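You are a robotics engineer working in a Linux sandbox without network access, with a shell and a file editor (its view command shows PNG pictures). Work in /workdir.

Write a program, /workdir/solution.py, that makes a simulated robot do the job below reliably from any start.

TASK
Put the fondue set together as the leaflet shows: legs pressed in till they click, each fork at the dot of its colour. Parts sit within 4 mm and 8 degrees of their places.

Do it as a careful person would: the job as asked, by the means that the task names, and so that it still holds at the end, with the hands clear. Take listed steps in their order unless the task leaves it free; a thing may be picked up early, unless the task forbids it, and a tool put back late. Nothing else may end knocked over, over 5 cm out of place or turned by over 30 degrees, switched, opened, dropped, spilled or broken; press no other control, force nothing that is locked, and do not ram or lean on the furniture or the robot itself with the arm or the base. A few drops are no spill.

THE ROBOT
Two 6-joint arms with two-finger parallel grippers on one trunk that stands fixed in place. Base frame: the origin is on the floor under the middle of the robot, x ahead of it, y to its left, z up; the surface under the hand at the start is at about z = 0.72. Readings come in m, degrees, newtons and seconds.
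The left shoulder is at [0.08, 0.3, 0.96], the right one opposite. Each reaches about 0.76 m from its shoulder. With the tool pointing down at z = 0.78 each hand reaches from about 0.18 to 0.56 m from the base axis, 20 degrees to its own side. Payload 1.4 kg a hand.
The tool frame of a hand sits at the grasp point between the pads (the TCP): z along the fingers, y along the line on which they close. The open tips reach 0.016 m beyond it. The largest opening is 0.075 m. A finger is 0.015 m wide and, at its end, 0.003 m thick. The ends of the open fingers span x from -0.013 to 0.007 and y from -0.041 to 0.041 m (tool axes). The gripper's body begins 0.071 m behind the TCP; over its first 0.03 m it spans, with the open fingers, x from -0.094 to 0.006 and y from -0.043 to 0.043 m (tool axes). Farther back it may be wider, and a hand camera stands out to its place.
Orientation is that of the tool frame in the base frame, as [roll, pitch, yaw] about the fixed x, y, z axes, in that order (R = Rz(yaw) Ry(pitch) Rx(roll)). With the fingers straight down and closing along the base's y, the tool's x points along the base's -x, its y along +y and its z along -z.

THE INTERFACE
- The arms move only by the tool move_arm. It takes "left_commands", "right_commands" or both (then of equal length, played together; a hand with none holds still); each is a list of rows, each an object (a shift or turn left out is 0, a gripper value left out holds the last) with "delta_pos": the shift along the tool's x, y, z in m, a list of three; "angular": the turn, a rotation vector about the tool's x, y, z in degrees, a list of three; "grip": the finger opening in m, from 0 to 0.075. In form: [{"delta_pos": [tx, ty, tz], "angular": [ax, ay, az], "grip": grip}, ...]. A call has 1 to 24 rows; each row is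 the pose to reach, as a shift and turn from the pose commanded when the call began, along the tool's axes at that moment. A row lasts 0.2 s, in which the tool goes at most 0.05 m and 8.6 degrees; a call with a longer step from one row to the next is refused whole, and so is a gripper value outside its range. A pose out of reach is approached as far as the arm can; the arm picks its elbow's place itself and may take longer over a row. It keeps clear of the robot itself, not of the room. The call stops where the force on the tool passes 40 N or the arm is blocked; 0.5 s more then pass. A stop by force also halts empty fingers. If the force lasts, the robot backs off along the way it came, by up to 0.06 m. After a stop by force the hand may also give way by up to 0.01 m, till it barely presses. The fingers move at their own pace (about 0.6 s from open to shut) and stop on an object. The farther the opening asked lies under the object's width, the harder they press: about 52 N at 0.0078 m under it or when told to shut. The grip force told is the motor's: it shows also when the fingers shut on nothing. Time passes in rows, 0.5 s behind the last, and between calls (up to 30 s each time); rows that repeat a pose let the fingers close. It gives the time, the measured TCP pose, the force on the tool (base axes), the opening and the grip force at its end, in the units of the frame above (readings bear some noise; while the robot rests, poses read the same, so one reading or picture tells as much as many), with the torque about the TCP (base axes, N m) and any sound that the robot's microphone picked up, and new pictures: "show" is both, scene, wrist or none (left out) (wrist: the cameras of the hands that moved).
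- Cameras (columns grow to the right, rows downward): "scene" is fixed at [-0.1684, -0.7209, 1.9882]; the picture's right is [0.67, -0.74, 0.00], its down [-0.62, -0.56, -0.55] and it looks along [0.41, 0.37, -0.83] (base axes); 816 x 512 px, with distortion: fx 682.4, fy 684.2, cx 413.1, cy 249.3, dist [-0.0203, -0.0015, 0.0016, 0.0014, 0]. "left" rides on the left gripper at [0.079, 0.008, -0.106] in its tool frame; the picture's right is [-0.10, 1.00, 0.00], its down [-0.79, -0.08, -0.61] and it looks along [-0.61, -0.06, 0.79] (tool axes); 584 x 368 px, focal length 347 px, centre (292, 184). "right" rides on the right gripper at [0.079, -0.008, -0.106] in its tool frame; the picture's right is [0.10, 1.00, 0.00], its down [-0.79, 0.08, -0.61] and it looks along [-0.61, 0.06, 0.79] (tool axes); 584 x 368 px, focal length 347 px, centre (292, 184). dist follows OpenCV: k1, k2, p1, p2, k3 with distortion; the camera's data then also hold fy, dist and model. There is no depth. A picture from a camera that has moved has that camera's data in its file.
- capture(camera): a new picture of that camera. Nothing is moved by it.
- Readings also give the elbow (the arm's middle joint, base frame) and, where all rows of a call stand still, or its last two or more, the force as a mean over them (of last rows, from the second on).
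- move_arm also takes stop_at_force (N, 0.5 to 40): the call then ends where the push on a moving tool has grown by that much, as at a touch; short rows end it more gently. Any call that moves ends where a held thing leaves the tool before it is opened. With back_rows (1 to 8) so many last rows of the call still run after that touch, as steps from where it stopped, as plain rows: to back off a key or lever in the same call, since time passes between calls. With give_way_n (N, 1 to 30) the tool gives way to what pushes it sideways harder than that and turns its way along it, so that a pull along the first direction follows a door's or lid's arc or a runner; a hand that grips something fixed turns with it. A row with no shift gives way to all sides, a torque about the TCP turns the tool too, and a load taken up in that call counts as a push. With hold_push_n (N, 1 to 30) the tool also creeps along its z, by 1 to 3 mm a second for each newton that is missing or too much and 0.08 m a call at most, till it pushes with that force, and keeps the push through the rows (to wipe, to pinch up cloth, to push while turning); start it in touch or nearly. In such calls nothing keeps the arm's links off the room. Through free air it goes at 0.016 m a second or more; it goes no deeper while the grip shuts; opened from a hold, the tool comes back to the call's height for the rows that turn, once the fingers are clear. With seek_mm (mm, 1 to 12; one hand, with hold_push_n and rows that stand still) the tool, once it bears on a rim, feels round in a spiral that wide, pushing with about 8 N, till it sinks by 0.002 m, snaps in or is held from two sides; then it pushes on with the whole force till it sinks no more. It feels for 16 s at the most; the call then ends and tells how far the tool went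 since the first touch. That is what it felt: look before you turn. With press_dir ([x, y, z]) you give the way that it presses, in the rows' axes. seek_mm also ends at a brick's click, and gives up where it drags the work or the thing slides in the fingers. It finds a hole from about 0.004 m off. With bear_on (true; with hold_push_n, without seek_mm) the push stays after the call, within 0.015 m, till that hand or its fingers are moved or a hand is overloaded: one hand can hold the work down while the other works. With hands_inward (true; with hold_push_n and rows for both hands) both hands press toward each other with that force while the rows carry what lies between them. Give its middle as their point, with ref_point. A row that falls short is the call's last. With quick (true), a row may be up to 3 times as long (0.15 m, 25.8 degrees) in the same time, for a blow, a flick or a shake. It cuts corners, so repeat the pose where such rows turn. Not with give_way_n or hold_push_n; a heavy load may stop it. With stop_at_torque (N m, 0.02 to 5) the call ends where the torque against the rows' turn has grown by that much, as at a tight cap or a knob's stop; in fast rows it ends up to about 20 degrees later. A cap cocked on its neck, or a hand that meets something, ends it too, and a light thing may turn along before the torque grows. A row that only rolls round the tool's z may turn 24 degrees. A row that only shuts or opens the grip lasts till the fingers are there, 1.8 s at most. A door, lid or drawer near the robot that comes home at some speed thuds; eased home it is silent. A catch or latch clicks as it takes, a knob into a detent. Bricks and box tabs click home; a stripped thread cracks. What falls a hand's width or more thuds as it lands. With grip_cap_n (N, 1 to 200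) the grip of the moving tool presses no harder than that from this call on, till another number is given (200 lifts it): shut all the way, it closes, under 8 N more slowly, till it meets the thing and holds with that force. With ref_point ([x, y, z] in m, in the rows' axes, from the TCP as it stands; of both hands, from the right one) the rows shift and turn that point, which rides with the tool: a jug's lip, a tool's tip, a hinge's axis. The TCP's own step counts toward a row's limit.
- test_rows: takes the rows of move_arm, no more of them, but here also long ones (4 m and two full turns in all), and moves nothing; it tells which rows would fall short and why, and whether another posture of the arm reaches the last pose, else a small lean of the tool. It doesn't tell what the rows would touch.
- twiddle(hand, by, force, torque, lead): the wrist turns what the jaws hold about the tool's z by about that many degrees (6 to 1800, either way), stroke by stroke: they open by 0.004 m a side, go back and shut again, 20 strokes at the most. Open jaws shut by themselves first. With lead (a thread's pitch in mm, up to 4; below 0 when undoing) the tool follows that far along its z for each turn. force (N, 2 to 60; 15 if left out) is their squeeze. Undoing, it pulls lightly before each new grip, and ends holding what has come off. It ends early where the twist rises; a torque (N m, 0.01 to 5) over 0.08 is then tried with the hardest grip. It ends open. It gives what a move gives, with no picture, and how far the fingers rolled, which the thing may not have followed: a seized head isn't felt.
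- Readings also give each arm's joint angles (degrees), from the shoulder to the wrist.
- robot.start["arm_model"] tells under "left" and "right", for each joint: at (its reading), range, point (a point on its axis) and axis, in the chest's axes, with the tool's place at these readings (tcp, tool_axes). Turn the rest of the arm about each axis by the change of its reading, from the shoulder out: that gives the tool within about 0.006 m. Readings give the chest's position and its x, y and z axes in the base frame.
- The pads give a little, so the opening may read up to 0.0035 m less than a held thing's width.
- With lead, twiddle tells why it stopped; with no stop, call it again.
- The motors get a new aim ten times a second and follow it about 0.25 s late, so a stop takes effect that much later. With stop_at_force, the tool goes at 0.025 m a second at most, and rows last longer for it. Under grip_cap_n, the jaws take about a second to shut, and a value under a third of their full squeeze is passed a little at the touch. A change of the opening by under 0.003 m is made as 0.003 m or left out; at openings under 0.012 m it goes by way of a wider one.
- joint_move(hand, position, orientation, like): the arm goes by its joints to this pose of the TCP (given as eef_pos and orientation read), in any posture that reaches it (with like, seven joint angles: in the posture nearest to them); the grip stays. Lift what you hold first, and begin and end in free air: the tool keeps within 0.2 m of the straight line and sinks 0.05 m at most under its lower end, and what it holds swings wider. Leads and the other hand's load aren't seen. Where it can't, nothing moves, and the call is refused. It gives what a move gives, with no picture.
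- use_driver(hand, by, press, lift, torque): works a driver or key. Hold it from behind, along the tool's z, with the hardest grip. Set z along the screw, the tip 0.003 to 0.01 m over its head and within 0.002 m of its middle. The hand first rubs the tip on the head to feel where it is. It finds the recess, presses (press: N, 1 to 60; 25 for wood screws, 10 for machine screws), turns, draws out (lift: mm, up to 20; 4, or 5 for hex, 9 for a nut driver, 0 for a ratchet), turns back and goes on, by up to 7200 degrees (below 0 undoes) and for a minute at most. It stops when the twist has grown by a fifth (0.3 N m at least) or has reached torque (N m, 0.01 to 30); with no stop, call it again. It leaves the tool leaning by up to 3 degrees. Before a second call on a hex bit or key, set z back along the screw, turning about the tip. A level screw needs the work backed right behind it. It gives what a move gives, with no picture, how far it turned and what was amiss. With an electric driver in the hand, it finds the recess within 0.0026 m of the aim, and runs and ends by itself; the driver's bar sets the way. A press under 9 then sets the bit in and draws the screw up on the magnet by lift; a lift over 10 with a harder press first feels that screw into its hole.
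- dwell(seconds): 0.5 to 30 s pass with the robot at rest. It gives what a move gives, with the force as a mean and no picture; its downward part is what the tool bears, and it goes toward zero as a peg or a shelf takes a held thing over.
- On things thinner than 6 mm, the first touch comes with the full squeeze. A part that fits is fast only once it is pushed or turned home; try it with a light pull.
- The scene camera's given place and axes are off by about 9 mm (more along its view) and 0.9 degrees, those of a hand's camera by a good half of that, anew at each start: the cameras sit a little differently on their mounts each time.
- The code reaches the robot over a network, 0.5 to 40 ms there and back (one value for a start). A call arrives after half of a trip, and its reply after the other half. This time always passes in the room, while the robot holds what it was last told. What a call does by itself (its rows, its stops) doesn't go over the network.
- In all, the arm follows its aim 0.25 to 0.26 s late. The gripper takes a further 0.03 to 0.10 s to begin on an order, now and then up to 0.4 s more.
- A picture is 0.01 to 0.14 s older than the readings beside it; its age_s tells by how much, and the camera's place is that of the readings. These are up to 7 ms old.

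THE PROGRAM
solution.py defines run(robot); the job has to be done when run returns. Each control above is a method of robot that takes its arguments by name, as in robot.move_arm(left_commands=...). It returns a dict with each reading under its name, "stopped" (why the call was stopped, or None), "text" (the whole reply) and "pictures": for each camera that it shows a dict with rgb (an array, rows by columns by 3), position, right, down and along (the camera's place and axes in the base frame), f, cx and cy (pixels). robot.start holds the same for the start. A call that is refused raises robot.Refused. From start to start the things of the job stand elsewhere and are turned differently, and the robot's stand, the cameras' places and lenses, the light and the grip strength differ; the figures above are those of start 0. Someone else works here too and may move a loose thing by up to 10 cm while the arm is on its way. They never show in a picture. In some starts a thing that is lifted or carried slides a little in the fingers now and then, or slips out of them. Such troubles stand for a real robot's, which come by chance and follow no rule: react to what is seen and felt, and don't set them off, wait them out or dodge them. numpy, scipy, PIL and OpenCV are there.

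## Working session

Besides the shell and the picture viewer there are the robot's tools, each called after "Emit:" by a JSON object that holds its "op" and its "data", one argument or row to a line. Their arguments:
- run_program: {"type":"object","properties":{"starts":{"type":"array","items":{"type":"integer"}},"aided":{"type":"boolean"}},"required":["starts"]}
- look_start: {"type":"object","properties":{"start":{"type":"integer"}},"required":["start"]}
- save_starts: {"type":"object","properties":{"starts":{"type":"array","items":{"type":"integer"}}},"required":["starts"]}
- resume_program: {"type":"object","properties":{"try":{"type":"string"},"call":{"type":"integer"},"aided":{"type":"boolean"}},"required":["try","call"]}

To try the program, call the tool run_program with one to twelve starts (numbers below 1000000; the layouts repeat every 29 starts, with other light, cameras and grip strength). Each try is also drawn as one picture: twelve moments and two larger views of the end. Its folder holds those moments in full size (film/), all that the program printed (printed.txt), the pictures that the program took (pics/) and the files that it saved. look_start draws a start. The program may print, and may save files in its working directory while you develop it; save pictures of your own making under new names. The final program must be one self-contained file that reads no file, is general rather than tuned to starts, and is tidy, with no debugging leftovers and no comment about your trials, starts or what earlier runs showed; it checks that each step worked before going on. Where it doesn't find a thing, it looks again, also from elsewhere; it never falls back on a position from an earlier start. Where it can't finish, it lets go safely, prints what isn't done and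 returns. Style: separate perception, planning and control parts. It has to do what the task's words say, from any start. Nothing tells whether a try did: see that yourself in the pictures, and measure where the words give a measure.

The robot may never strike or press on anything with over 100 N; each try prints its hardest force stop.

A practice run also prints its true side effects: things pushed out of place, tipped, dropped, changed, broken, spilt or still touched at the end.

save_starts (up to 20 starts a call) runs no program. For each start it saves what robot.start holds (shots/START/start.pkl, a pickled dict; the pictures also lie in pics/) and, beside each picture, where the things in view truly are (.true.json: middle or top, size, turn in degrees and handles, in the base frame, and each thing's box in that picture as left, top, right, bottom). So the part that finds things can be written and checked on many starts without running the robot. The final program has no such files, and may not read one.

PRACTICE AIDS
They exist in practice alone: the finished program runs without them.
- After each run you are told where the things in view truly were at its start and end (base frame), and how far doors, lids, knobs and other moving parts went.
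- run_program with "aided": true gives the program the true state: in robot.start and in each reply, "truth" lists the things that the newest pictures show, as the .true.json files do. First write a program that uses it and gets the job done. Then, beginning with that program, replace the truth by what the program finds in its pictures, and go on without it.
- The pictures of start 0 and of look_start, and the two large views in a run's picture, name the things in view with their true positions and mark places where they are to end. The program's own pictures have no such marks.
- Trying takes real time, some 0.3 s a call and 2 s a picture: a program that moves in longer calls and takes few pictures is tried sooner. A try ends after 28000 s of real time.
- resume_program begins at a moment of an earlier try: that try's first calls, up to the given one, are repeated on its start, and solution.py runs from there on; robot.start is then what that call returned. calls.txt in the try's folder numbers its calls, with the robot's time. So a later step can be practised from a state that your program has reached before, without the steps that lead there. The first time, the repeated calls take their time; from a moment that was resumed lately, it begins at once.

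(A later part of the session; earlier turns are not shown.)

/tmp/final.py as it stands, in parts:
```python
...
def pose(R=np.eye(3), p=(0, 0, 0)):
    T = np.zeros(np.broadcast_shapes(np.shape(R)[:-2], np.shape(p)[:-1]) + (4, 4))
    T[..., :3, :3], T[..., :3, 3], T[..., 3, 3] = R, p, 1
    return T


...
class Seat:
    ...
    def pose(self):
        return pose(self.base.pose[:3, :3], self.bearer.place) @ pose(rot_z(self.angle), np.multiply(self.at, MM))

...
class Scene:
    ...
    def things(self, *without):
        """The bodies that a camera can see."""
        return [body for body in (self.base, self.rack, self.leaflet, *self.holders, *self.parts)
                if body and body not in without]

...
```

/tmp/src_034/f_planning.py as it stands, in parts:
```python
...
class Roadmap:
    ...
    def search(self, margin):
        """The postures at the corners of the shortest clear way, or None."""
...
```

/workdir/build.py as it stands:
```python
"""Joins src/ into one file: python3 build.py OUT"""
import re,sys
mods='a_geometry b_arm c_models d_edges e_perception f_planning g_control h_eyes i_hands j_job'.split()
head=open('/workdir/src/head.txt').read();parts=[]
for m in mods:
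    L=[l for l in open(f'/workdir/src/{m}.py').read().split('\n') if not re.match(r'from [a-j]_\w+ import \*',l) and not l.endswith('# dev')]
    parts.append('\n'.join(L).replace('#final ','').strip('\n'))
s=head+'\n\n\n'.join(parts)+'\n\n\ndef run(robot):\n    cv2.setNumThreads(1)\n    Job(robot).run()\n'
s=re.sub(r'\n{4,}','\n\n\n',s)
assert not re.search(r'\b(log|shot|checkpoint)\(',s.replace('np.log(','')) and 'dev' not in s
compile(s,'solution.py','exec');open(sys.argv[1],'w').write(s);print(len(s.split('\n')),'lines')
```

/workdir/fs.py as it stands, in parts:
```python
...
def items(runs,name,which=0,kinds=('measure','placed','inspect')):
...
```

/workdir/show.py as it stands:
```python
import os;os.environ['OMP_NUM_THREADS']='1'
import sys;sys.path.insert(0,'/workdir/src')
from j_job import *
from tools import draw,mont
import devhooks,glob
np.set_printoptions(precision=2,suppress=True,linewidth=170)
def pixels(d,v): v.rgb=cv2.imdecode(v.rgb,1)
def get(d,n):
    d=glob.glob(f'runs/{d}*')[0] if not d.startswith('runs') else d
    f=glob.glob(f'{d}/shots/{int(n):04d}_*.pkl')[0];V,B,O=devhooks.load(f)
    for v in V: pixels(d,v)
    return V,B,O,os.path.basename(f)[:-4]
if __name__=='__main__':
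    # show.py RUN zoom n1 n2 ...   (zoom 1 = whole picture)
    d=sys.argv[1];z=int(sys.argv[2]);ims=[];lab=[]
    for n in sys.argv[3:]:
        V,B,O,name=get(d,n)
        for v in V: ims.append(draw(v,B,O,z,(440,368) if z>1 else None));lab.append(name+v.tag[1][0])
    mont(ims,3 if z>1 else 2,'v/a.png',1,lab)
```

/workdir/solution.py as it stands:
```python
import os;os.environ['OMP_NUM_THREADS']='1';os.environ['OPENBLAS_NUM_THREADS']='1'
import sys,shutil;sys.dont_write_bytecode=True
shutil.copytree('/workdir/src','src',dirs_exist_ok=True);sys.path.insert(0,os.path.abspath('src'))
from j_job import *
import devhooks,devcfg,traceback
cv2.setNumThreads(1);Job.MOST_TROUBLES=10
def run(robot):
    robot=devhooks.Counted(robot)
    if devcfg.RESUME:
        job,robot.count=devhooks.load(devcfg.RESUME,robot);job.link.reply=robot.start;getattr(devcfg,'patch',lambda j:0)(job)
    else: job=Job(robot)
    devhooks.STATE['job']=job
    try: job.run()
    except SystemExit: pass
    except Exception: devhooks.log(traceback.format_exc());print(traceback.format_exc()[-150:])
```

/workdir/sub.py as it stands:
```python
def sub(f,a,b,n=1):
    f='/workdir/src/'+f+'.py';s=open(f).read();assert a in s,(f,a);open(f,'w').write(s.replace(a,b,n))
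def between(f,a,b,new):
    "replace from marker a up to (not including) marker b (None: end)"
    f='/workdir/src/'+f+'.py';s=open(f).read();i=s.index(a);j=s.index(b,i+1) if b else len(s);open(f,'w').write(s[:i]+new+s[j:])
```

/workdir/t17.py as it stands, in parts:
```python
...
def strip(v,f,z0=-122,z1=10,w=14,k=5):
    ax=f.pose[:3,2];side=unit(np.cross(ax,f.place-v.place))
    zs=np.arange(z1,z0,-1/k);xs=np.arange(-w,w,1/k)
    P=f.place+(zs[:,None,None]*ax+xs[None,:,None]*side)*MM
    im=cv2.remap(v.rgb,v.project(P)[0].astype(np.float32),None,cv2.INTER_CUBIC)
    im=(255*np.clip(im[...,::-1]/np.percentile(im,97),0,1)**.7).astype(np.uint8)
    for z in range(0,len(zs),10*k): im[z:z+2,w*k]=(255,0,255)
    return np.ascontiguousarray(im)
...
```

```bash
cd /workdir; sed -n 140,330p src/a_geometry.py; cat src/b_arm.py
```

```text
class Body:
    """Something with a shape and a pose."""

    def __init__(self, shape, T, name=""):
        self.shape, self.pose, self.name = shape, T, name

    def at(self, T):
        return Body(self.shape, T, self.name)

    @property
    def place(self):
        return self.pose[:3, 3]

    @property
    def middle(self):
        return apply(self.pose, self.shape.bounds.mean(0))

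    @property
    def skin(self):
        return apply(self.pose, self.shape.skin)


class Shape:
    """A rigid body made of tubes and convex blocks, with the edges that a camera can see on it.

    The builder methods take millimetres; everything else is in metres.
    """

    def __init__(self):
        self.tubes, self.blocks, self.walls = [], [], []
        self.points, self.tangents = np.zeros((0, 3)), np.zeros((0, 3))
        self.spacing = np.zeros(0)

    def _edge(self, points, tangents, length):
        self.points = np.vstack([self.points, points])
        self.tangents = np.vstack([self.tangents, tangents])
        self.spacing = np.r_[self.spacing, np.full(len(points), length / len(points))]
        return self

    def circle(self, z, r, at=(0, 0), frame=np.eye(4), arc=(0, 360)):
        span = np.radians(arc[1] - arc[0])
        count = 8 * int(np.clip(round(span * r / 18), 2, 12))
        a = np.radians(arc[0]) + span * (np.arange(count) + 0.5) / count
        points = np.c_[at[0] + r * np.cos(a), at[1] + r * np.sin(a), np.full(count, z)] * MM
        tangents = np.c_[-np.sin(a), np.cos(a), 0 * a]
        return self._edge(apply(frame, points), tangents @ frame[:3, :3].T, span * r * MM)

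    def line(self, *corners, frame=np.eye(4)):
        corners = apply(frame, np.array(corners, float) * MM)
        for a, b in zip(corners, corners[1:]):
            count = 4 * int(np.clip(round(norm(b - a) / 0.012), 1, 10))
            along = (np.arange(count)[:, None] + 0.5) / count
            self._edge(a + (b - a) * along, np.tile(unit(b - a), (count, 1)), norm(b - a))
        return self

    def tube(self, z, r, hole=0, at=(0, 0), frame=np.eye(4), edges="TtBw"):
        """A cone or cylinder over the heights z. Edges: T/B outer top/bottom, t/b inner, w wall."""
        r, hole = np.broadcast_to(r, 2), np.broadcast_to(hole, 2)
        for letter, height, radius in zip("BTbt", [*z, *z], [*r, *hole]):
            if letter in edges and radius > 0:
                self.circle(height, radius, at, frame)
        centred = frame @ pose(p=(at[0] * MM, at[1] * MM, 0))
        self.tubes.append((inverse(centred), np.r_[z, r, hole] * MM))
        if "w" in edges:
            self.walls.append((centred, np.r_[z, r] * MM))
        return self

    def block(self, corners, frame=np.eye(4)):
        corners = apply(frame, np.array(corners, float) * MM)
        planes = np.unique(ConvexHull(corners).equations.round(7), axis=0)
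        self.blocks.append((planes, corners))
        return self

    def box(self, x, y, z, frame=np.eye(4), edges=True):
        corners = list(product(x, y, z))
        if edges:
            for i, bit in product(range(8), (1, 2, 4)):
                if not i & bit:
                    self.line(corners[i], corners[i | bit], frame=frame)
        return self.block(corners, frame)

    def joined(self, shape, frame):
        """Adds another shape at a pose."""
        self.tubes += [(back @ inverse(frame), sizes) for back, sizes in shape.tubes]
        self.walls += [(frame @ centred, sizes) for centred, sizes in shape.walls]
        self.points = np.vstack([self.points, apply(frame, shape.points)])
        self.tangents = np.vstack([self.tangents, shape.tangents @ frame[:3, :3].T])
        self.spacing = np.r_[self.spacing, shape.spacing]
        for _, corners in shape.blocks:
            self.block(corners / MM, frame)
        return self

    @cached_property
    def skin(self):
        """Points all over the outside of the body."""
        points = []
        for frame, (z0, z1, r0, r1, _, _) in self.tubes:
            for share in np.linspace(0, 1, 2 + int((z1 - z0) / 0.012)):
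                r = r0 + (r1 - r0) * share
                a = np.linspace(0, 2 * np.pi, 4 + int(r / 0.0015), endpoint=False)
                ring = np.c_[r * np.cos(a), r * np.sin(a), 0 * a + z0 + (z1 - z0) * share]
                points.append(apply(inverse(frame), ring))
        for _, corners in self.blocks:
            points += [np.linspace(a, b, 2 + int(norm(b - a) / 0.015)) for a, b in combinations(corners, 2)]
        return np.unique(np.vstack(points).round(5), axis=0)

    @cached_property
    def bounds(self):
        return np.array([self.skin.min(0) - MM, self.skin.max(0) + MM])

    @cached_property
    def radius(self):
        """The radius of a ball round the body's middle that holds it."""
        return norm(self.skin - self.bounds.mean(0), axis=1).max() + MM

    def outline(self, eye):
        """Edge points, their tangents and spacing, with the walls' outlines as seen from the eye."""
        points, tangents, spacing = [self.points], [self.tangents], [self.spacing]
        for frame, (z0, z1, r0, r1) in self.walls:
            e = (eye - frame[:3, 3]) @ frame[:3, :3]
            cosine = (r0 + (r1 - r0) * (e[2] - z0) / (z1 - z0)) / max(np.hypot(e[0], e[1]), 1e-6)
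            if abs(cosine) > 0.97:
                continue
            count = int(np.clip((z1 - z0) / 0.002, 3, 30))
            along = (np.arange(count)[:, None] + 0.5) / count
            for side in (1, -1):
                out = heading(bearing(e) + side * np.degrees(np.arccos(cosine)))
                a, b = apply(frame, [out * r0 + UP * z0, out * r1 + UP * z1])
                points.append(a + (b - a) * along)
                tangents.append(np.tile(unit(b - a), (count, 1)))
                spacing.append(np.full(count, (z1 - z0) / count))
        return np.vstack(points), np.vstack(tangents), np.concatenate(spacing)

    def hides(self, eye, points, grow=-0.3 * MM):
        """Which points lie behind this body, grown by a margin, as seen from the eye."""
        hidden = np.zeros(len(points), bool)
        for frame, (z0, z1, r0, r1, h0, h1) in self.tubes:
            p = apply(frame, points)
            d = apply(frame, eye) - p
            dz = np.where(np.abs(d[:, 2]) < 1e-9, 1e-9, d[:, 2])
            ta, tb = (z0 - grow - p[:, 2]) / dz, (z1 + grow - p[:, 2]) / dz
            t0, t1 = np.maximum(np.minimum(ta, tb), 0), np.minimum(np.maximum(ta, tb), 1)
            slope = (r1 - r0) / (z1 - z0)
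            r, dr = r0 + grow + slope * (p[:, 2] - z0), slope * dz
            a = d[:, 0] ** 2 + d[:, 1] ** 2 - dr ** 2
            b = p[:, 0] * d[:, 0] + p[:, 1] * d[:, 1] - r * dr
            t = np.array([t0, t1, np.clip(-b / np.where(np.abs(a) < 1e-12, 1e-12, a), t0, t1)])
            radial = np.hypot(p[:, 0] + t * d[:, 0], p[:, 1] + t * d[:, 1])
            hit = (t0 < t1) & (radial < r + t * dr).any(0)
            if h0 or h1:
                hit &= (radial > h0 - grow + (h1 - h0) * (p[:, 2] + t * dz - z0) / (z1 - z0)).any(0)
            hidden |= hit
        for planes, _ in self.blocks:
            outside = points @ planes[:, :3].T + planes[:, 3] - grow
            rate = (eye - points) @ planes[:, :3].T
            t = -outside / np.where(np.abs(rate) < 1e-12, 1e-12, rate)
            enter = np.where(rate <= -1e-12, t, 0).max(1, initial=0)
            leave = np.where(rate > -1e-12, t, 1).min(1, initial=1)
            hidden |= enter < leave
        return hidden

    def distance(self, points):
        """Distance from each point to the body, below zero inside it."""
        best = np.full(len(points), np.inf)
        for frame, (z0, z1, r0, r1, h0, h1) in self.tubes:
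            p = apply(frame, points)
            share = np.clip((p[:, 2] - z0) / (z1 - z0), 0, 1)
            radial = np.hypot(p[:, 0], p[:, 1])
            across = radial - r0 - (r1 - r0) * share
            if h0 or h1:
                across = np.maximum(across, h0 + (h1 - h0) * share - radial)
            along = np.maximum(z0 - p[:, 2], p[:, 2] - z1)
            outside = np.hypot(np.maximum(across, 0), np.maximum(along, 0))
            best = np.minimum(best, outside + np.minimum(np.maximum(across, along), 0))
        for planes, _ in self.blocks:
            outside = points @ planes[:, :3].T + planes[:, 3]
            worst = outside.max(1)
            if len(planes) == 6:
                worst = np.where(worst > 0, norm(np.maximum(outside, 0), axis=1), worst)
            best = np.minimum(best, worst)
        return best
from a_geometry import *

# =============================================================================
# The robot: kinematics, the shape of a hand, and the errors of its readings
# =============================================================================

SIDES = ("left", "right")
SIGN = {"left": -1, "right": 1}
SHOULDER = {"left": np.array([0.06, 0.3, 0.96]), "right": np.array([0.06, -0.3, 0.96])}
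JOINT_LOW = np.array([-148, -88, 2, -88, 2, -118.0])
JOINT_HIGH = np.array([173, 118, 175, 88, 178, 118.0])
SHOULDER_OUT, UPPER_ARM, FOREARM, WRIST = 0.02, 0.264, np.array([0.245, 0, 0.06]), 0.0739
STRAIGHT = np.degrees(np.arctan2(FOREARM[2], FOREARM[0]))     # the elbow's angle at full stretch
LEAST_BEND = 13.0         # with a straighter elbow the arm no longer follows its commands
WRIST_TO_TCP = np.array([0.0437, 0, 0.1664])
FINGERS_DOWN = np.diag([-1.0, 1.0, -1.0])
OPEN = 0.075
CAMERA_MOUNT = {"left": pose(turn([-28.47, -31.38, 91.60]), [0.0794, 0.0081, -0.106]),
                "right": pose(turn([-30.58, -27.78, 81.25]), [0.0790, -0.0078, -0.106])}


def other(side):
    return "left" if side == "right" else "right"


def attitude(azimuth, tilt, roll=0.0):
    """Fingers leaning out by tilt toward the azimuth; without roll they close level."""
    return rot_z(azimuth) @ rot_y(-tilt) @ rot_z(roll) @ FINGERS_DOWN


def lean_of(tool):
    """How far the fingers are from pointing straight down."""
    return 180 - tilt_of(tool)


def forward(side, q):
    """The tool's pose, the places of shoulder, elbow and both wrist joints, and the wrist's axes."""
    s, q = SIGN[side], np.moveaxis(np.asarray(q, float), -1, 0)
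    swing = rot_z(s * q[0])
    wrist = swing @ rot_y(q[1] + q[2] + q[3] - 180)
    links = [swing[..., 0] * SHOULDER_OUT, (swing @ rot_y(q[1]))[..., 2] * UPPER_ARM,
             swing @ rot_y(q[1] + q[2] - 90) @ FOREARM, -WRIST * wrist[..., 2]]
    places = SHOULDER[side] + np.cumsum(links, 0)
    R = wrist @ rot_x(-s * (q[4] - 90)) @ rot_z(-s * q[5]) @ FINGERS_DOWN
    return pose(R, places[-1] + R @ WRIST_TO_TCP), places, wrist


def solve(side, T):
    """Joint angles for a tool pose, and the degrees that they have to spare (below zero: out of reach)."""
    s, R = SIGN[side], T[..., :3, :3]
    w = T[..., :3, 3] - R @ WRIST_TO_TCP - SHOULDER[side]
    swing = bearing(w)
    M = rot_z(-swing) @ R @ FINGERS_DOWN
    pitch = np.arctan2(M[..., 0, 2], M[..., 2, 2])
    r, z = np.hypot(w[..., 0], w[..., 1]) - SHOULDER_OUT + WRIST * np.sin(pitch), w[..., 2] + WRIST * np.cos(pitch)
    fore = np.hypot(FOREARM[0], FOREARM[2])
    cosine = (r * r + z * z - UPPER_ARM ** 2 - fore ** 2) / (2 * UPPER_ARM * fore)
    bend = np.arccos(np.clip(cosine, -1, np.cos(np.radians(LEAST_BEND))))
    lift = np.arctan2(r, z) - np.arctan2(fore * np.sin(bend), UPPER_ARM + fore * np.cos(bend))
    elbow = bend + np.radians(STRAIGHT)
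    q = np.degrees(np.stack([np.radians(s * swing), lift, elbow, pitch + np.pi - lift - elbow,
                             np.pi / 2 + s * np.arcsin(np.clip(M[..., 1, 2], -1, 1)),
                             -s * np.arctan2(M[..., 1, 0], M[..., 1, 1])], -1))
    slack = np.minimum(q - JOINT_LOW, JOINT_HIGH - q).min(-1)
    return q, np.minimum(slack, (UPPER_ARM + fore - np.hypot(r, z)) / MM - 2)


def finger_outline(gap):
    """The edges of the fingers that the hand's own camera sees."""
    shape = Shape()
    for s in (1, -1):
        def at(*corners):
            return [(x, s * (gap / MM / 2 + y), z) for x, y, z in corners]
        shape.line(*at((5.5, 0, 15.4), (-5, 0, 15.5), (-17.3, 0, 1.8), (-43.3, 0, -38.4)))
        shape.line(*at((5.5, 0, 15.4), (5.5, 2.6, 15.4), (7, 6.5, -13.2), (8.7, 21.8, -54.2)))
        shape.block(at((3.5, 0, 14), (-5, 0, 14), (-17, 0, 1), (-43, 0, -39), (3, 0, -57), (3, 2, 5), (3, 15, -57)))
    return shape.box((-90, 7), (-70, 70), (-80, -65), edges=False)


def hand_solid(gap, whole=False):
    """What a hand hides: its fingers and their slide, and with whole also its motor and camera."""
    shape, half = Shape(), gap / MM / 2
    for s in (1, -1):
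        def at(*corners):
            return [(x, s * (half + y), z) for x, y, z in corners]
        waist = [(7, 6.5, -13.2), (7, 0, -13.2), (-27, 0, -13.2)]
        shape.block(at((5.5, 0, 15.6), (-5, 0, 15.6), (5.5, 2.6, 15.6), (-17.3, 0, 1.8), *waist))
        shape.block(at((8.7, 22, -54.2), (9, 24, -66), (9, 0, -66), (-62, 0, -66), (-62, 15, -66), *waist))
    width = max(half + 26, 45)
    shape.box((-94, 10), (-width, width), (-100, -64), edges=False)
    if whole:
        shape.tube((-200, -100), 33, at=(-45, 0), edges="").box((-15, 104), (-24, 24), (-136, -96), edges=False)
    return shape


FINGER_PROFILE = np.array([(5.5, 15.6), (-5, 15.6), (-18, 2), (-35, -18), (-52, -31), (-75, -42), (-96, -46),
                           (-96, -66), (9, -66), (7, -13)], float)       # x and z in the tool's frame, mm


def _finger_points():
    """Points on one finger whose pad lies at y = 0."""
    rim = [np.linspace(a, b, 1 + int(norm(b - a) / (4 if max(a[1], b[1]) > 0 else 8)), endpoint=False)
           for a, b in zip(FINGER_PROFILE, np.roll(FINGER_PROFILE, -1, 0))]
    face = [(x, z) for x in range(-1, -90, -8) for z in (9, 2, -6, -14, -24, -34, -46)
            if cv2.pointPolygonTest(FINGER_PROFILE.astype(np.float32), (x, z), True) > 3]
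    x, z = np.vstack([*rim, face]).T
    thickness = np.interp(z, (-66, -54, -13, 15.6), (25, 22, 6.5, 2.6))
    return np.vstack([np.c_[x, 0 * x, z], np.c_[x, thickness, z]]) * MM


def _hand_balls():
    """Centres and radii of the balls that cover a hand without its fingers."""
    slide = [(x, y, -70, 15) for x in np.linspace(-84, -3, 6) for y in np.linspace(-32, 32, 5)]
    motor = [(-45, 0, z, 32) for z in range(-95, -200, -20)]
    stick = [(x, 0, -122, 10) for x in range(-10, 80, 10)]
    camera = [(*(np.array([79.2, 0, -106]) + rot_y(-38) @ corner), 5)
              for corner in product((-7.5, 0, 7.5), (-16, -5, 5, 16), (-18, -4))]
    return np.array([*slide, *motor, *stick, *camera]) * MM


FINGER_POINTS, HAND_BALLS = _finger_points(), _hand_balls()


def hand_balls(gap):
    """Rows of x, y, z and radius that cover a hand with this opening, in the tool's frame."""
    finger = np.c_[FINGER_POINTS + (0, gap / 2, 0), np.zeros(len(FINGER_POINTS))]
    return np.vstack([finger, finger * (1, -1, 1, 1), HAND_BALLS])


def arm_balls(side, q):
    """For each row of joint angles, the balls that cover the arm from the elbow to the wrist's motor."""
    _, (_, elbow, knuckle, wrist), axes = forward(side, q)
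    centres = [elbow + (knuckle - elbow) * share for share in np.linspace(0, 1, 7)]
    centres += [(knuckle + wrist) / 2, wrist + axes[..., 0] * 0.05, wrist + axes[..., 0] * 0.075]
    centres = np.stack(centres, -2)
    return np.concatenate([centres, np.full(centres.shape[:-1] + (1,), 0.038)], -1)


def trunk(margin):
    """The robot's shoulder plate, mast and shoulders, grown by so many mm."""
    shape = Shape().box((-100, 161 + margin), (-433 - margin, 433 + margin), (790 - margin, 851 + margin), edges=False)
    for at, top, radius in (((-40, 0), 2000, 33), ((60, 300), 1003, 63), ((60, -300), 1003, 63)):
        shape.tube((830, top + margin), radius + margin, at=at, edges="")
    return Body(shape, np.eye(4), "trunk")


TRUNK, KEEP_OUT = trunk(2), trunk(7)      # the robot refuses to take a hand, by its readings, into the latter


def arm_body(side, reading, tool, gap, margin=0.0):
    """The whole arm as one body, for the other arm to keep clear of and as a screen to its camera."""
    shape = hand_solid(gap, whole=True)
    _, places, axes = forward(side, solve(side, reading)[0])
    ends = apply(inverse(reading), [*places, places[-1] + axes[:, 0] * 0.095])
    for a, b in zip(ends, ends[1:]):
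        shape.tube((-25, norm(b - a) / MM + 10), 40 + margin / MM, frame=pose(align(UP, b - a), a), edges="")
    if margin:
        shape.box((-96 - margin / MM, 100 + margin / MM), np.array([-1, 1]) * (gap / 2 + 0.025 + margin) / MM,
                  (-135, -60), edges=False)
    return Body(shape, tool, side + " arm")


class Calibration:
    """Learns, from pictures of a known body, where one hand truly is for each reading."""

    SCATTER = np.r_[[0.8 * MM] * 3, np.radians([0.15] * 3)]    # what the model cannot explain
    OFFSETS = np.array([0.5, 0.35, 0.25, 3.0, 1.5, 2.8])       # how far the joints' zeros may be off
    SAG = np.array([0, -1.2, 0, -4.9, -7.9, 0])                # degrees that a joint gives for a metre of lever
    FOOTING = np.array([[2.25, 0, 0, 4.12, -0.66, 0.08], [-6.97, 0, 0, 0.1, 3.02, -0.57],
                        [-0.79, 0, 0, -0.48, -0.1, 0.15]])     # mm that the readings' origin moves with each zero

    def __init__(self, side):
        self.side = side
        self.mount = CAMERA_MOUNT[side]
        self.weights = np.eye(self.basis(forward(side, [0, 0, 90, 60, 90, 0])[0]).shape[1])[0]
        self.sightings = []

    def basis(self, T):
        """Pose errors: first the usual one, then those from joint zeros, sag, footing, links and the camera's seat."""
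        q = solve(self.side, T)[0]
        s, R, shoulder = SIGN[self.side], T[:3, :3], SHOULDER[self.side]
        _, places, wrist = forward(self.side, q)
        axes = np.array([s * UP, wrist[:, 1], wrist[:, 1], wrist[:, 1], -s * wrist[:, 0], s * R[:, 2]])
        origins = np.array([shoulder, *places, places[-1]])

        def turns(origin, axes):
            return np.radians(np.vstack([np.cross(axes, T[:3, 3] - origin).T, np.transpose(axes)]))

        def shifts(columns):
            return np.vstack([columns * MM, 0 * columns])

        joints, tilts, mirror = turns(origins, axes), turns(shoulder, np.eye(3)[:2]), np.diag([1.0, s, 1.0])
        sag = joints * np.cross(axes, apply(T, [-0.03, 0, -0.1]) - origins)[:, 2]
        usual = sag @ self.SAG - 1.02 * tilts[:, 1] + shifts(mirror) @ (-1.3, -1.5, -1.8)
        links = [rot_z(s * q[0]) @ rot_y(angle) for angle in (q[1], q[1] + q[2])] + [wrist]
        return np.column_stack([usual, (joints + shifts(mirror @ self.FOOTING)) * self.OFFSETS, sag[:, 1:5] * (0.4, 0.4, 1.5, 5),
                                shifts(np.eye(3)) * 1.2, tilts * 0.25, *(shifts(link) * 0.35 for link in links),
                                shifts(R) * 0.6, turns(apply(T, self.mount[:3, 3]), R.T) * 0.18])

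    def truth(self, reading):
        return nudged(reading, self.basis(reading) @ self.weights)

    def reading(self, truth):
        T = truth
        for _ in range(3):
            T = nudged(truth, -self.basis(T) @ self.weights)
        return T

    def note(self, reading, camera, covariance):
        """Records that the camera was found at this pose, so surely, at this reading."""
        truth = camera @ inverse(self.mount)
        doubt = 3 * carried(truth[:3, 3] - camera[:3, 3]) @ covariance @ carried(truth[:3, 3] - camera[:3, 3]).T
        white = np.linalg.inv(np.linalg.cholesky(doubt + np.diag(self.SCATTER ** 2)))
        self.sightings.append([white, self.basis(reading), reading, truth])


def carried(lever):
    """Turns the step of a pose into the step of a point that rides with it at this lever."""
    carry = np.eye(6)
    carry[:3, 3:] = np.cross(np.eye(3), lever).T
    return carry


def learn(calibrations, landmark=None):
    """Fits the arms' errors to their sightings, trusting the odd ones less.

    A landmark, on which all sightings were taken, is shifted and turned on the table to suit them.
    """
    size = len(calibrations[0].weights) - 1
    total = size * len(calibrations) + 3
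    rows = []
    for n, calibration in enumerate(calibrations):
        for white, basis, reading, truth in calibration.sightings:
            A = np.zeros((6, total))
            A[:, n * size:(n + 1) * size] = basis[:, 1:]
            if landmark:
                A[:, -3:] = -carried(truth[:3, 3] - landmark.place)[:, [0, 1, 5]] * (0.03, 0.03, 0.1)
            rows.append((white @ A, white @ (step_between(reading, truth) - basis[:, 0])))
    if not rows:
        return
    A, y = (np.array(column) for column in zip(*rows))
    trust = np.ones(len(rows))
    for _ in range(5):
        weighted = (A * trust[:, None, None]).reshape(-1, total)
        x = np.linalg.solve(np.eye(total) + weighted.T @ A.reshape(-1, total), weighted.T @ y.ravel())
        trust = 1 / (1 + (norm(A @ x - y, axis=1) / 4) ** 4)
    for n, calibration in enumerate(calibrations):
        calibration.weights = np.r_[1, x[n * size:(n + 1) * size]]
    if landmark:
        before, landmark.pose = landmark.pose, nudged(landmark.pose, [0.03 * x[-3], 0.03 * x[-2], 0, 0, 0, 0.1 * x[-1]])
        for calibration in calibrations:
            for sighting in calibration.sightings:
                sighting[3] = landmark.pose @ inverse(before) @ sighting[3]
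```

```bash
cd /workdir; grep -H 'in hole' runs/03[0-4]*/log.txt | python3 -c "
import sys,re,numpy as np
R=[(np.hypot(*eval(re.search(r'in hole (\[.*?\])',l).group(1))[:2]),l.split('/')[1],l.split(':')[1].strip()) for l in sys.stdin]
R.sort();print(len(R),np.percentile([r[0] for r in R],[50,90,97]).round(1));[print(round(r[0],1),r[1],r[2]) for r in R[-8:]]"; python3 show.py 034_start178 1 1024 1090; awk -F'[][]' '$2>=1012 && $2<=1030' runs/034_start178/log.txt | grep measure | cut -c1-160
```

```text
141 [1.7 3.4 5.3]
4.2 032_start155 [1139] in hole [1.0,4.1,-0.1] tilt 1.02
4.2 033_start185 [992] in hole [1.1,4.1,0.0] tilt 0.33
5.2 034_start178 [1090] in hole [3.9,3.4,0.0] tilt 0.51
5.4 031_start132 [1102] in hole [2.8,-4.6,-0.1] tilt 2.14
5.8 034_start178 [1024] in hole [4.5,3.7,0.0] tilt 0.72
6.0 031_start132 [1223] in hole [1.7,5.8,0.0] tilt 1.76
6.5 030_start118 [966] in hole [5.8,2.9,0.0] tilt 0.54
21.0 031_start132 [1191] in hole [13.9,-15.7,-0.3] tilt 4.50
[1015] measure 3 0.70 slid [0.2,0.1,-0.2] [-0.4,0.6,0.5] bias [0.9,0.2,-0.2] gap 12.90
[1024] measure 3 0.68 slid [-0.8,-0.2,-0.5] [0.3,-0.1,-0.4] bias [0.7,0.2,0.6] gap 12.90
```

View /workdir/v/a.png

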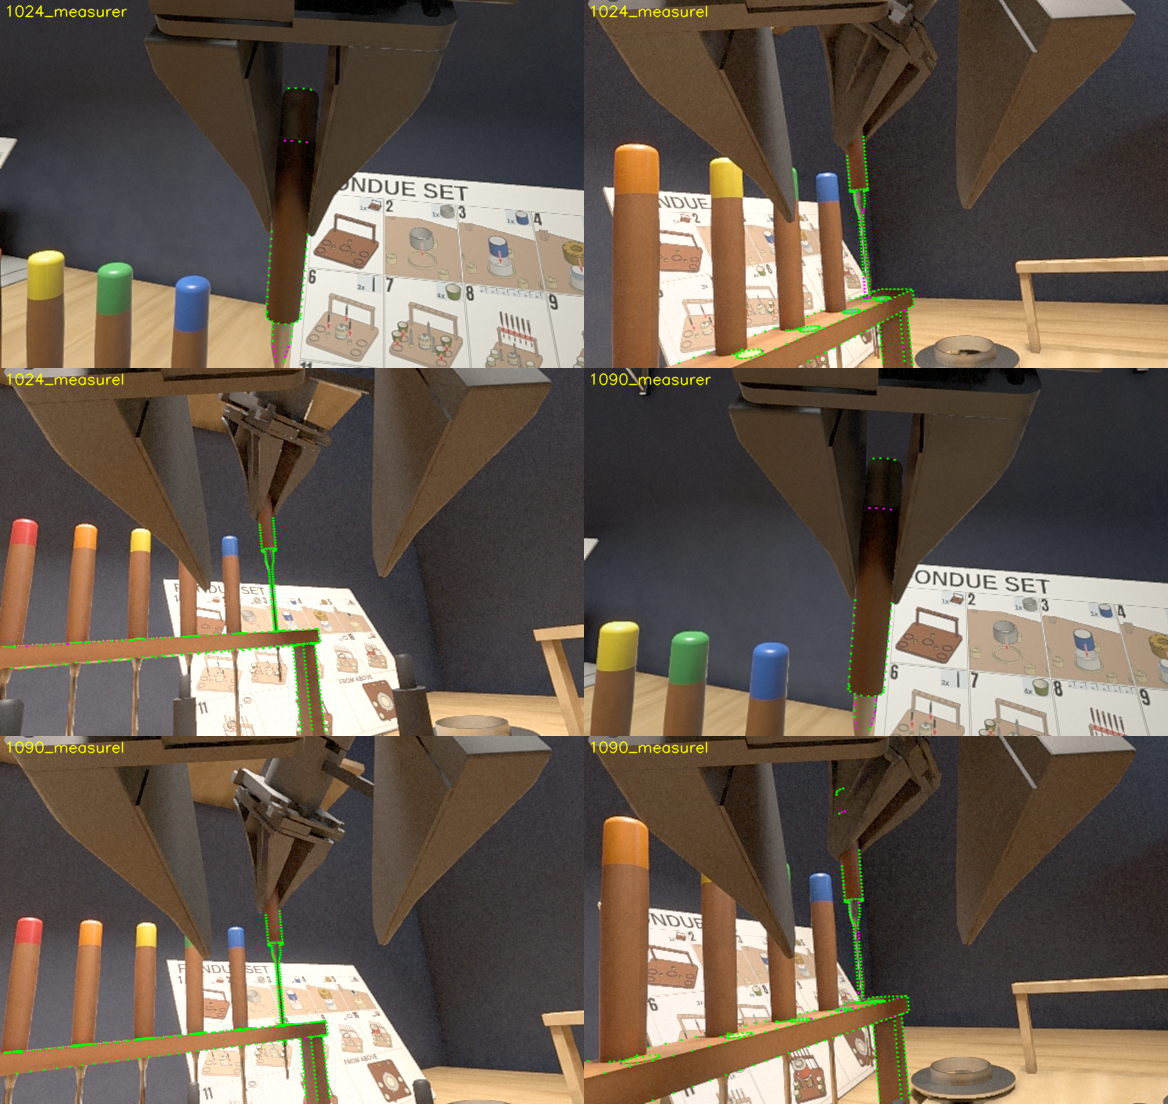

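```bash
cd /workdir; python3 - <<'E'
from sub import sub
sub('i_hands','''self.part.pose[:3, 2])) > 0.005:
            return False''','''self.part.pose[:3, 2])) > 0.009:       # it has gone down beside the rail
            return False''')
E
python3 build.py /tmp/final.py; cat > lint.py <<'E'
import ast,sys,re,collections
s=open(sys.argv[1]).read();t=ast.parse(s)
loads=collections.Counter(n.id for n in ast.walk(t) if isinstance(n,ast.Name) and isinstance(n.ctx,ast.Load))
attrs=collections.Counter(n.attr for n in ast.walk(t) if isinstance(n,ast.Attribute) and isinstance(n.ctx,ast.Load))
for n in t.body:
    if isinstance(n,(ast.FunctionDef,ast.ClassDef)) and not loads[n.name]: print('unused def',n.name)
    if isinstance(n,(ast.Import,ast.ImportFrom)):
        for a in n.names:
            if not loads[(a.asname or a.name)]: print('unused import',a.name)
    if isinstance(n,ast.Assign):
        for x in ast.walk(n):
            if isinstance(x,ast.Name) and isinstance(x.ctx,ast.Store) and not loads[x.id]: print('unused global',x.id)
    if isinstance(n,ast.ClassDef):
        for m in n.body:
            if isinstance(m,ast.FunctionDef) and not m.name.startswith('__') and not attrs[m.name]: print('unused method',n.name,m.name)
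for x in ast.walk(t):
    if isinstance(x,ast.Attribute) and isinstance(x.ctx,ast.Store) and not attrs[x.attr]: print('unused attr',x.attr,x.lineno)
import builtins
G={n.id for b in t.body if not isinstance(b,(ast.FunctionDef,ast.ClassDef)) for n in ast.walk(b) if isinstance(n,ast.Name) and isinstance(n.ctx,ast.Store)}|{b.name for b in t.body if isinstance(b,(ast.FunctionDef,ast.ClassDef))}|{(a.asname or a.name) for b in t.body if isinstance(b,(ast.Import,ast.ImportFrom)) for a in b.names}|set(dir(builtins))
tops=[f for b in t.body for f in ([b] if isinstance(b,ast.FunctionDef) else b.body if isinstance(b,ast.ClassDef) else []) if isinstance(f,ast.FunctionDef)]
for f in tops:
    L={n.id for n in ast.walk(f) if isinstance(n,ast.Name) and isinstance(n.ctx,ast.Load)}
    S={n.id for n in ast.walk(f) if isinstance(n,ast.Name) and isinstance(n.ctx,ast.Store)}|{a.arg for a in ast.walk(f) if isinstance(a,ast.arg)}|{n.name for n in ast.walk(f) if isinstance(n,(ast.FunctionDef,ast.ExceptHandler)) and n is not f and n.name}
    for v in S-L-{'_','self'}: print('unused local',f.name,v,f.lineno)
    for v in L-S-G: print('UNDEFINED',f.name,v)
names=collections.Counter(b.name for b in t.body if isinstance(b,(ast.FunctionDef,ast.ClassDef)));print('dups',[k for k,v in names.items() if v>1])
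print('longest',max(map(len,s.split('\n'))),sum(len(l)>130 for l in s.split('\n')))
print([l.strip() for l in s.split('\n') if re.search(r'(#|""").*\b(start \d|starts|trial|run \d|earlier|was seen|showed|debug|todo)',l,re.I)])
E
python3 lint.py /tmp/final.py; grep -n '^# [A-Z].*' /tmp/final.py; tail -32 /tmp/final.py; head -22 /tmp/final.py
```

```text
3070 lines
unused def run
unused local measure before 2477
unused local enter attempt 2775
dups []
longest 137 7
['self.bias = np.zeros(6)           # what the last picture showed the calibration to be off by here', '"""Shares of a way, one a row, for a move that takes so many rows at full speed and starts and ends gently."""']
23:# Geometry: poses are 4x4 matrices, lengths are in metres, angles in degrees
331:# The robot: kinematics, the shape of a hand, and the errors of its readings
584:# The fondue set: the shapes of its parts, how they may be gripped, where they belong
654:# These are in the rack's frame: the rack and the legs' holders are fixed to the mat.
947:# Perception: fitting shapes to the edges in pictures
1153:# Perception: finding the camera's seat, the base and the parts
1501:# Planning: grips, paths and viewpoints that are in reach and touch nothing
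1948:# Control: moving the arms by what their readings tell
2204:# Control: going places and looking at things
2402:# Control: taking a part, setting it down, and fitting it into its place
2834:# Control: the job, step by step
                print(f"Trying again: {trouble}.")
                if isinstance(trouble, Misheld):
                    self.errands = []
                doubted = trouble.thing if isinstance(trouble, Lost) else isinstance(trouble, Bumped) and self.scene.base
                if doubted and doubted not in self.scene.lost:
                    self.scene.lost.append(doubted)

    def finish(self):
        """Lets go of what is still held, takes the hands clear and tells what is not done."""
        for arm in self.arms.values():
            with suppress(Trouble):
                if arm.part:
                    self.set_down(arm, self.planner.parking_places(arm.part, arm.part.middle))
        for arm in self.arms.values():
            with suppress(Trouble):
                self.make_way(arm)
        seated = [part.name for part in self.scene.parts if part.seat]
        undone = [f"{kind.count - seated.count(name)} x {name}" for name, kind in KINDS.items() if seated.count(name) < kind.count]
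        print(f"Not in place: {', '.join(undone)}." if undone else "The fondue set is put together.")

    def run(self):
        try:
            self.survey()
            self.assemble()
        except Trouble as trouble:
            print(f"Giving up: {trouble}.")
        self.finish()


def run(robot):
    cv2.setNumThreads(1)
    Job(robot).run()
"""Puts a fondue set together as its leaflet shows.

The hands' cameras fit models of the base and of each part to the edges in their pictures. A planner
picks hand, grip and path for one part after another. One hand then puts the part in while the
other one watches, and each part is looked at again before the next step is begun.
"""

import re
from contextlib import suppress
from copy import copy
from dataclasses import dataclass
from functools import cached_property
from itertools import combinations, product

import cv2
import numpy as np
from scipy.optimize import linear_sum_assignment
from scipy.sparse.csgraph import dijkstra
from scipy.spatial import ConvexHull
from scipy.spatial.transform import Rotation

# =============================================================================
```

```bash
cd /workdir; python3 - <<'E'
from sub import sub
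sub('i_hands','''        part, things, before = arm.part, self.scene.things(), arm.held
''','''        part, things = arm.part, self.scene.things()
        before = arm.held  # dev
''')
E
python3 build.py /tmp/final.py; awk 'length>127 {print FILENAME": "length": "$0}' src/[a-j]_*.py | grep -v '# dev$'
```

```text
3070 lines
src/b_arm.py: 129:         return np.column_stack([usual, (joints + shifts(mirror @ self.FOOTING)) * self.OFFSETS, sag[:, 1:5] * (0.4, 0.4, 1.5, 5),
src/d_edges.py: 128:         self.spacing = self.spacing / np.maximum(np.bincount(cells, share)[cells] / 1.9, 1)     # edges that coincide count once
src/e_perception.py: 133:     rolls, shifts = range(-swing, swing + 1, 2), lattice((reach, reach, min(reach, 0.012)), (step, step, 3 * step), expected[:3, :3])
src/e_perception.py: 137:     scanned, near, wide = likeliest(coarse, part, [expected, *poses], lattice(reach, step), others), (3, 2, 1.5, 1), (6, 4, 3, 2, 1.5, 1)
src/e_perception.py: 129:             best = max(best, recognise(views, scene, kind, poses, reach or 0.013 + 0.17 * kind.shape.radius), key=lambda b: b[0])
src/e_perception.py: 128:         if share and share > best[0] + 0.12 * (norm(part.middle - spot) < 0.025):     # at one spot the likelier way counts more
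src/f_planning.py: 132:             lifts = [UP * (0.032 if self.kind.name == "tin" else 0.025) + inward * back for back in (0, 0.015, -0.02, 0.035, -0.04)]
src/f_planning.py: 131:     station = Station(arm, seat.kind, raised(seat.pose, drop), bodies, seat.clear - drop, (0.014, 0.008), grips or seat.kind.holds)
src/g_control.py: 137:         return self.play([self.command] * rows + steps, hold_push_n=force, press_dir=(direction @ self.tool[:3, :3]).tolist(), **options)
src/h_eyes.py: 130:         view = View(picture, camera, [(hand_solid(arm.gap), inverse(arm.mount), 1.2 * MM), (TRUNK.shape, inverse(camera), 4 * MM),
src/j_job.py: 130:                     caps = [cap_tint(view, fork, scene.things(fork)) if tint is None else tint for fork, tint in zip(forks, caps)]
src/j_job.py: 131:                 dots = [dot_tint(view, scene.base, dot, scene.things()) if tint is None else tint for dot, tint in zip(DOTS, dots)]
src/j_job.py: 128:             if share is not None and length > 30 and (share < 0.3 or share > as_left + 0.25 and not part.seat.holds(seen.pose)):
src/j_job.py: 128:                 if len(troubles) > self.MOST_TROUBLES or troubles.count(troubles[-1]) > (4 if isinstance(trouble, Lost) else 3):
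src/j_job.py: 131:         undone = [f"{kind.count - seated.count(name)} x {name}" for name, kind in KINDS.items() if seated.count(name) < kind.count]
```

```bash
cd /workdir && ls && cat build.py && cat lint.py | head -50 && python3 build.py /tmp/final.py && python3 lint.py /tmp/final.py && wc -l /tmp/final.py && awk 'length>127{print FILENAME": "FNR": "length}' src/*.py
```

```text
__pycache__
build.py
ck.py
d2.py
d3.py
d4.py
d5.py
d6.py
d7.py
d8.py
d9.py
dev.py
devsolution.py
devworld.py
diag.py
ends.py
fs.py
kin0.py
layouts.py
lg
lint.py
mont.py
old
pics
runs
rw
s1.txt
s2.txt
shots
show.py
sim.py
sim2.py
solution.py
src
start0
stats.py
stats2.py
stats3.py
sub.py
t1.py
t10.py
t11.py
t12.py
t13.py
t14.py
t15.py
t16.py
t17.py
t18.py
t19.py
t2.py
t20.py
t21.py
t22.py
t23.py
t24.py
t25.py
t26.py
t27.py
t3.py
t30.py
t31.py
t32.py
t33.py
t34.py
t35.py
t36.py
t37.py
t6.py
t8.py
t9.py
tip.py
tools.py
v
"""Joins src/ into one file: python3 build.py OUT"""
import re,sys
mods='a_geometry b_arm c_models d_edges e_perception f_planning g_control h_eyes i_hands j_job'.split()
head=open('/workdir/src/head.txt').read();parts=[]
for m in mods:
    L=[l for l in open(f'/workdir/src/{m}.py').read().split('\n') if not re.match(r'from [a-j]_\w+ import \*',l) and not l.endswith('# dev')]
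    parts.append('\n'.join(L).replace('#final ','').strip('\n'))
s=head+'\n\n\n'.join(parts)+'\n\n\ndef run(robot):\n    cv2.setNumThreads(1)\n    Job(robot).run()\n'
s=re.sub(r'\n{4,}','\n\n\n',s)
assert not re.search(r'\b(log|shot|checkpoint)\(',s.replace('np.log(','')) and 'dev' not in s
compile(s,'solution.py','exec');open(sys.argv[1],'w').write(s);print(len(s.split('\n')),'lines')
import ast,sys,re,collections
s=open(sys.argv[1]).read();t=ast.parse(s)
loads=collections.Counter(n.id for n in ast.walk(t) if isinstance(n,ast.Name) and isinstance(n.ctx,ast.Load))
attrs=collections.Counter(n.attr for n in ast.walk(t) if isinstance(n,ast.Attribute) and isinstance(n.ctx,ast.Load))
for n in t.body:
    if isinstance(n,(ast.FunctionDef,ast.ClassDef)) and not loads[n.name]: print('unused def',n.name)
    if isinstance(n,(ast.Import,ast.ImportFrom)):
        for a in n.names:
            if not loads[(a.asname or a.name)]: print('unused import',a.name)
    if isinstance(n,ast.Assign):
        for x in ast.walk(n):
            if isinstance(x,ast.Name) and isinstance(x.ctx,ast.Store) and not loads[x.id]: print('unused global',x.id)
    if isinstance(n,ast.ClassDef):
        for m in n.body:
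            if isinstance(m,ast.FunctionDef) and not m.name.startswith('__') and not attrs[m.name]: print('unused method',n.name,m.name)
for x in ast.walk(t):
    if isinstance(x,ast.Attribute) and isinstance(x.ctx,ast.Store) and not attrs[x.attr]: print('unused attr',x.attr,x.lineno)
import builtins
G={n.id for b in t.body if not isinstance(b,(ast.FunctionDef,ast.ClassDef)) for n in ast.walk(b) if isinstance(n,ast.Name) and isinstance(n.ctx,ast.Store)}|{b.name for b in t.body if isinstance(b,(ast.FunctionDef,ast.ClassDef))}|{(a.asname or a.name) for b in t.body if isinstance(b,(ast.Import,ast.ImportFrom)) for a in b.names}|set(dir(builtins))
tops=[f for b in t.body for f in ([b] if isinstance(b,ast.FunctionDef) else b.body if isinstance(b,ast.ClassDef) else []) if isinstance(f,ast.FunctionDef)]
for f in tops:
    L={n.id for n in ast.walk(f) if isinstance(n,ast.Name) and isinstance(n.ctx,ast.Load)}
    S={n.id for n in ast.walk(f) if isinstance(n,ast.Name) and isinstance(n.ctx,ast.Store)}|{a.arg for a in ast.walk(f) if isinstance(a,ast.arg)}|{n.name for n in ast.walk(f) if isinstance(n,(ast.FunctionDef,ast.ExceptHandler)) and n is not f and n.name}
    for v in S-L-{'_','self'}: print('unused local',f.name,v,f.lineno)
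    for v in L-S-G: print('UNDEFINED',f.name,v)
names=collections.Counter(b.name for b in t.body if isinstance(b,(ast.FunctionDef,ast.ClassDef)));print('dups',[k for k,v in names.items() if v>1])
print('longest',max(map(len,s.split('\n'))),sum(len(l)>130 for l in s.split('\n')))
print([l.strip() for l in s.split('\n') if re.search(r'(#|""").*\b(start \d|starts|trial|run \d|earlier|was seen|showed|debug|todo)',l,re.I)])
3070 lines
unused def run
unused local enter attempt 2775
dups []
longest 137 7
['self.bias = np.zeros(6)           # what the last picture showed the calibration to be off by here', '"""Shares of a way, one a row, for a move that takes so many rows at full speed and starts and ends gently."""']
3069 /tmp/final.py
src/b_arm.py: 196: 129
src/d_edges.py: 107: 128
src/devhooks.py: 5: 138
src/devhooks.py: 39: 185
src/devhooks.py: 49: 360
src/e_perception.py: 34: 133
src/e_perception.py: 68: 137
src/e_perception.py: 178: 131
src/e_perception.py: 276: 129
src/e_perception.py: 325: 128
src/f_planning.py: 108: 132
src/f_planning.py: 193: 131
src/g_control.py: 217: 137
src/h_eyes.py: 66: 130
src/h_eyes.py: 185: 145
src/i_hands.py: 37: 146
src/i_hands.py: 110: 183
src/i_hands.py: 250: 156
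src/i_hands.py: 305: 153
src/i_hands.py: 368: 174
src/j_job.py: 34: 130
src/j_job.py: 39: 131
src/j_job.py: 65: 207
src/j_job.py: 90: 130
src/j_job.py: 175: 129
src/j_job.py: 176: 128
src/j_job.py: 217: 128
src/j_job.py: 237: 131
```

```bash
cd /workdir && awk 'length>127{print FNR": "$0}' /tmp/final.py; sed -n 1,40p /tmp/final.py
```

```text
523:         return np.column_stack([usual, (joints + shifts(mirror @ self.FOOTING)) * self.OFFSETS, sag[:, 1:5] * (0.4, 0.4, 1.5, 5),
1050:         self.spacing = self.spacing / np.maximum(np.bincount(cells, share)[cells] / 1.9, 1)     # edges that coincide count once
1182:     rolls, shifts = range(-swing, swing + 1, 2), lattice((reach, reach, min(reach, 0.012)), (step, step, 3 * step), expected[:3, :3])
1216:     scanned, near, wide = likeliest(coarse, part, [expected, *poses], lattice(reach, step), others), (3, 2, 1.5, 1), (6, 4, 3, 2, 1.5, 1)
1423:             best = max(best, recognise(views, scene, kind, poses, reach or 0.013 + 0.17 * kind.shape.radius), key=lambda b: b[0])
1471:         if share and share > best[0] + 0.12 * (norm(part.middle - spot) < 0.025):     # at one spot the likelier way counts more
1605:             lifts = [UP * (0.032 if self.kind.name == "tin" else 0.025) + inward * back for back in (0, 0.015, -0.02, 0.035, -0.04)]
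1690:     station = Station(arm, seat.kind, raised(seat.pose, drop), bodies, seat.clear - drop, (0.014, 0.008), grips or seat.kind.holds)
2158:         return self.play([self.command] * rows + steps, hold_push_n=force, press_dir=(direction @ self.tool[:3, :3]).tolist(), **options)
2265:         view = View(picture, camera, [(hand_solid(arm.gap), inverse(arm.mount), 1.2 * MM), (TRUNK.shape, inverse(camera), 4 * MM),
2864:                     caps = [cap_tint(view, fork, scene.things(fork)) if tint is None else tint for fork, tint in zip(forks, caps)]
2868:                 dots = [dot_tint(view, scene.base, dot, scene.things()) if tint is None else tint for dot, tint in zip(DOTS, dots)]
2998:             if share is not None and length > 30 and (share < 0.3 or share > as_left + 0.25 and not part.seat.holds(seen.pose)):
3036:                 if len(troubles) > self.MOST_TROUBLES or troubles.count(troubles[-1]) > (4 if isinstance(trouble, Lost) else 3):
3055:         undone = [f"{kind.count - seated.count(name)} x {name}" for name, kind in KINDS.items() if seated.count(name) < kind.count]
"""Puts a fondue set together as its leaflet shows.

The hands' cameras fit models of the base and of each part to the edges in their pictures. A planner
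picks hand, grip and path for one part after another. One hand then puts the part in while the
other one watches, and each part is looked at again before the next step is begun.
"""

import re
from contextlib import suppress
from copy import copy
from dataclasses import dataclass
from functools import cached_property
from itertools import combinations, product

import cv2
import numpy as np
from scipy.optimize import linear_sum_assignment
from scipy.sparse.csgraph import dijkstra
from scipy.spatial import ConvexHull
from scipy.spatial.transform import Rotation

# =============================================================================
# Geometry: poses are 4x4 matrices, lengths are in metres, angles in degrees
# =============================================================================

MM = 0.001
UP = np.array([0.0, 0.0, 1.0])


def turn(vector):
    """Rotation matrix of a rotation vector given in degrees."""
    return cv2.Rodrigues(np.radians(np.asarray(vector, float)))[0]


def turn_of(R):
    """Rotation vector, in degrees, of a rotation matrix."""
    return Rotation.from_matrix(R).as_rotvec(degrees=True)


def _rotation(angle, i, j):
```

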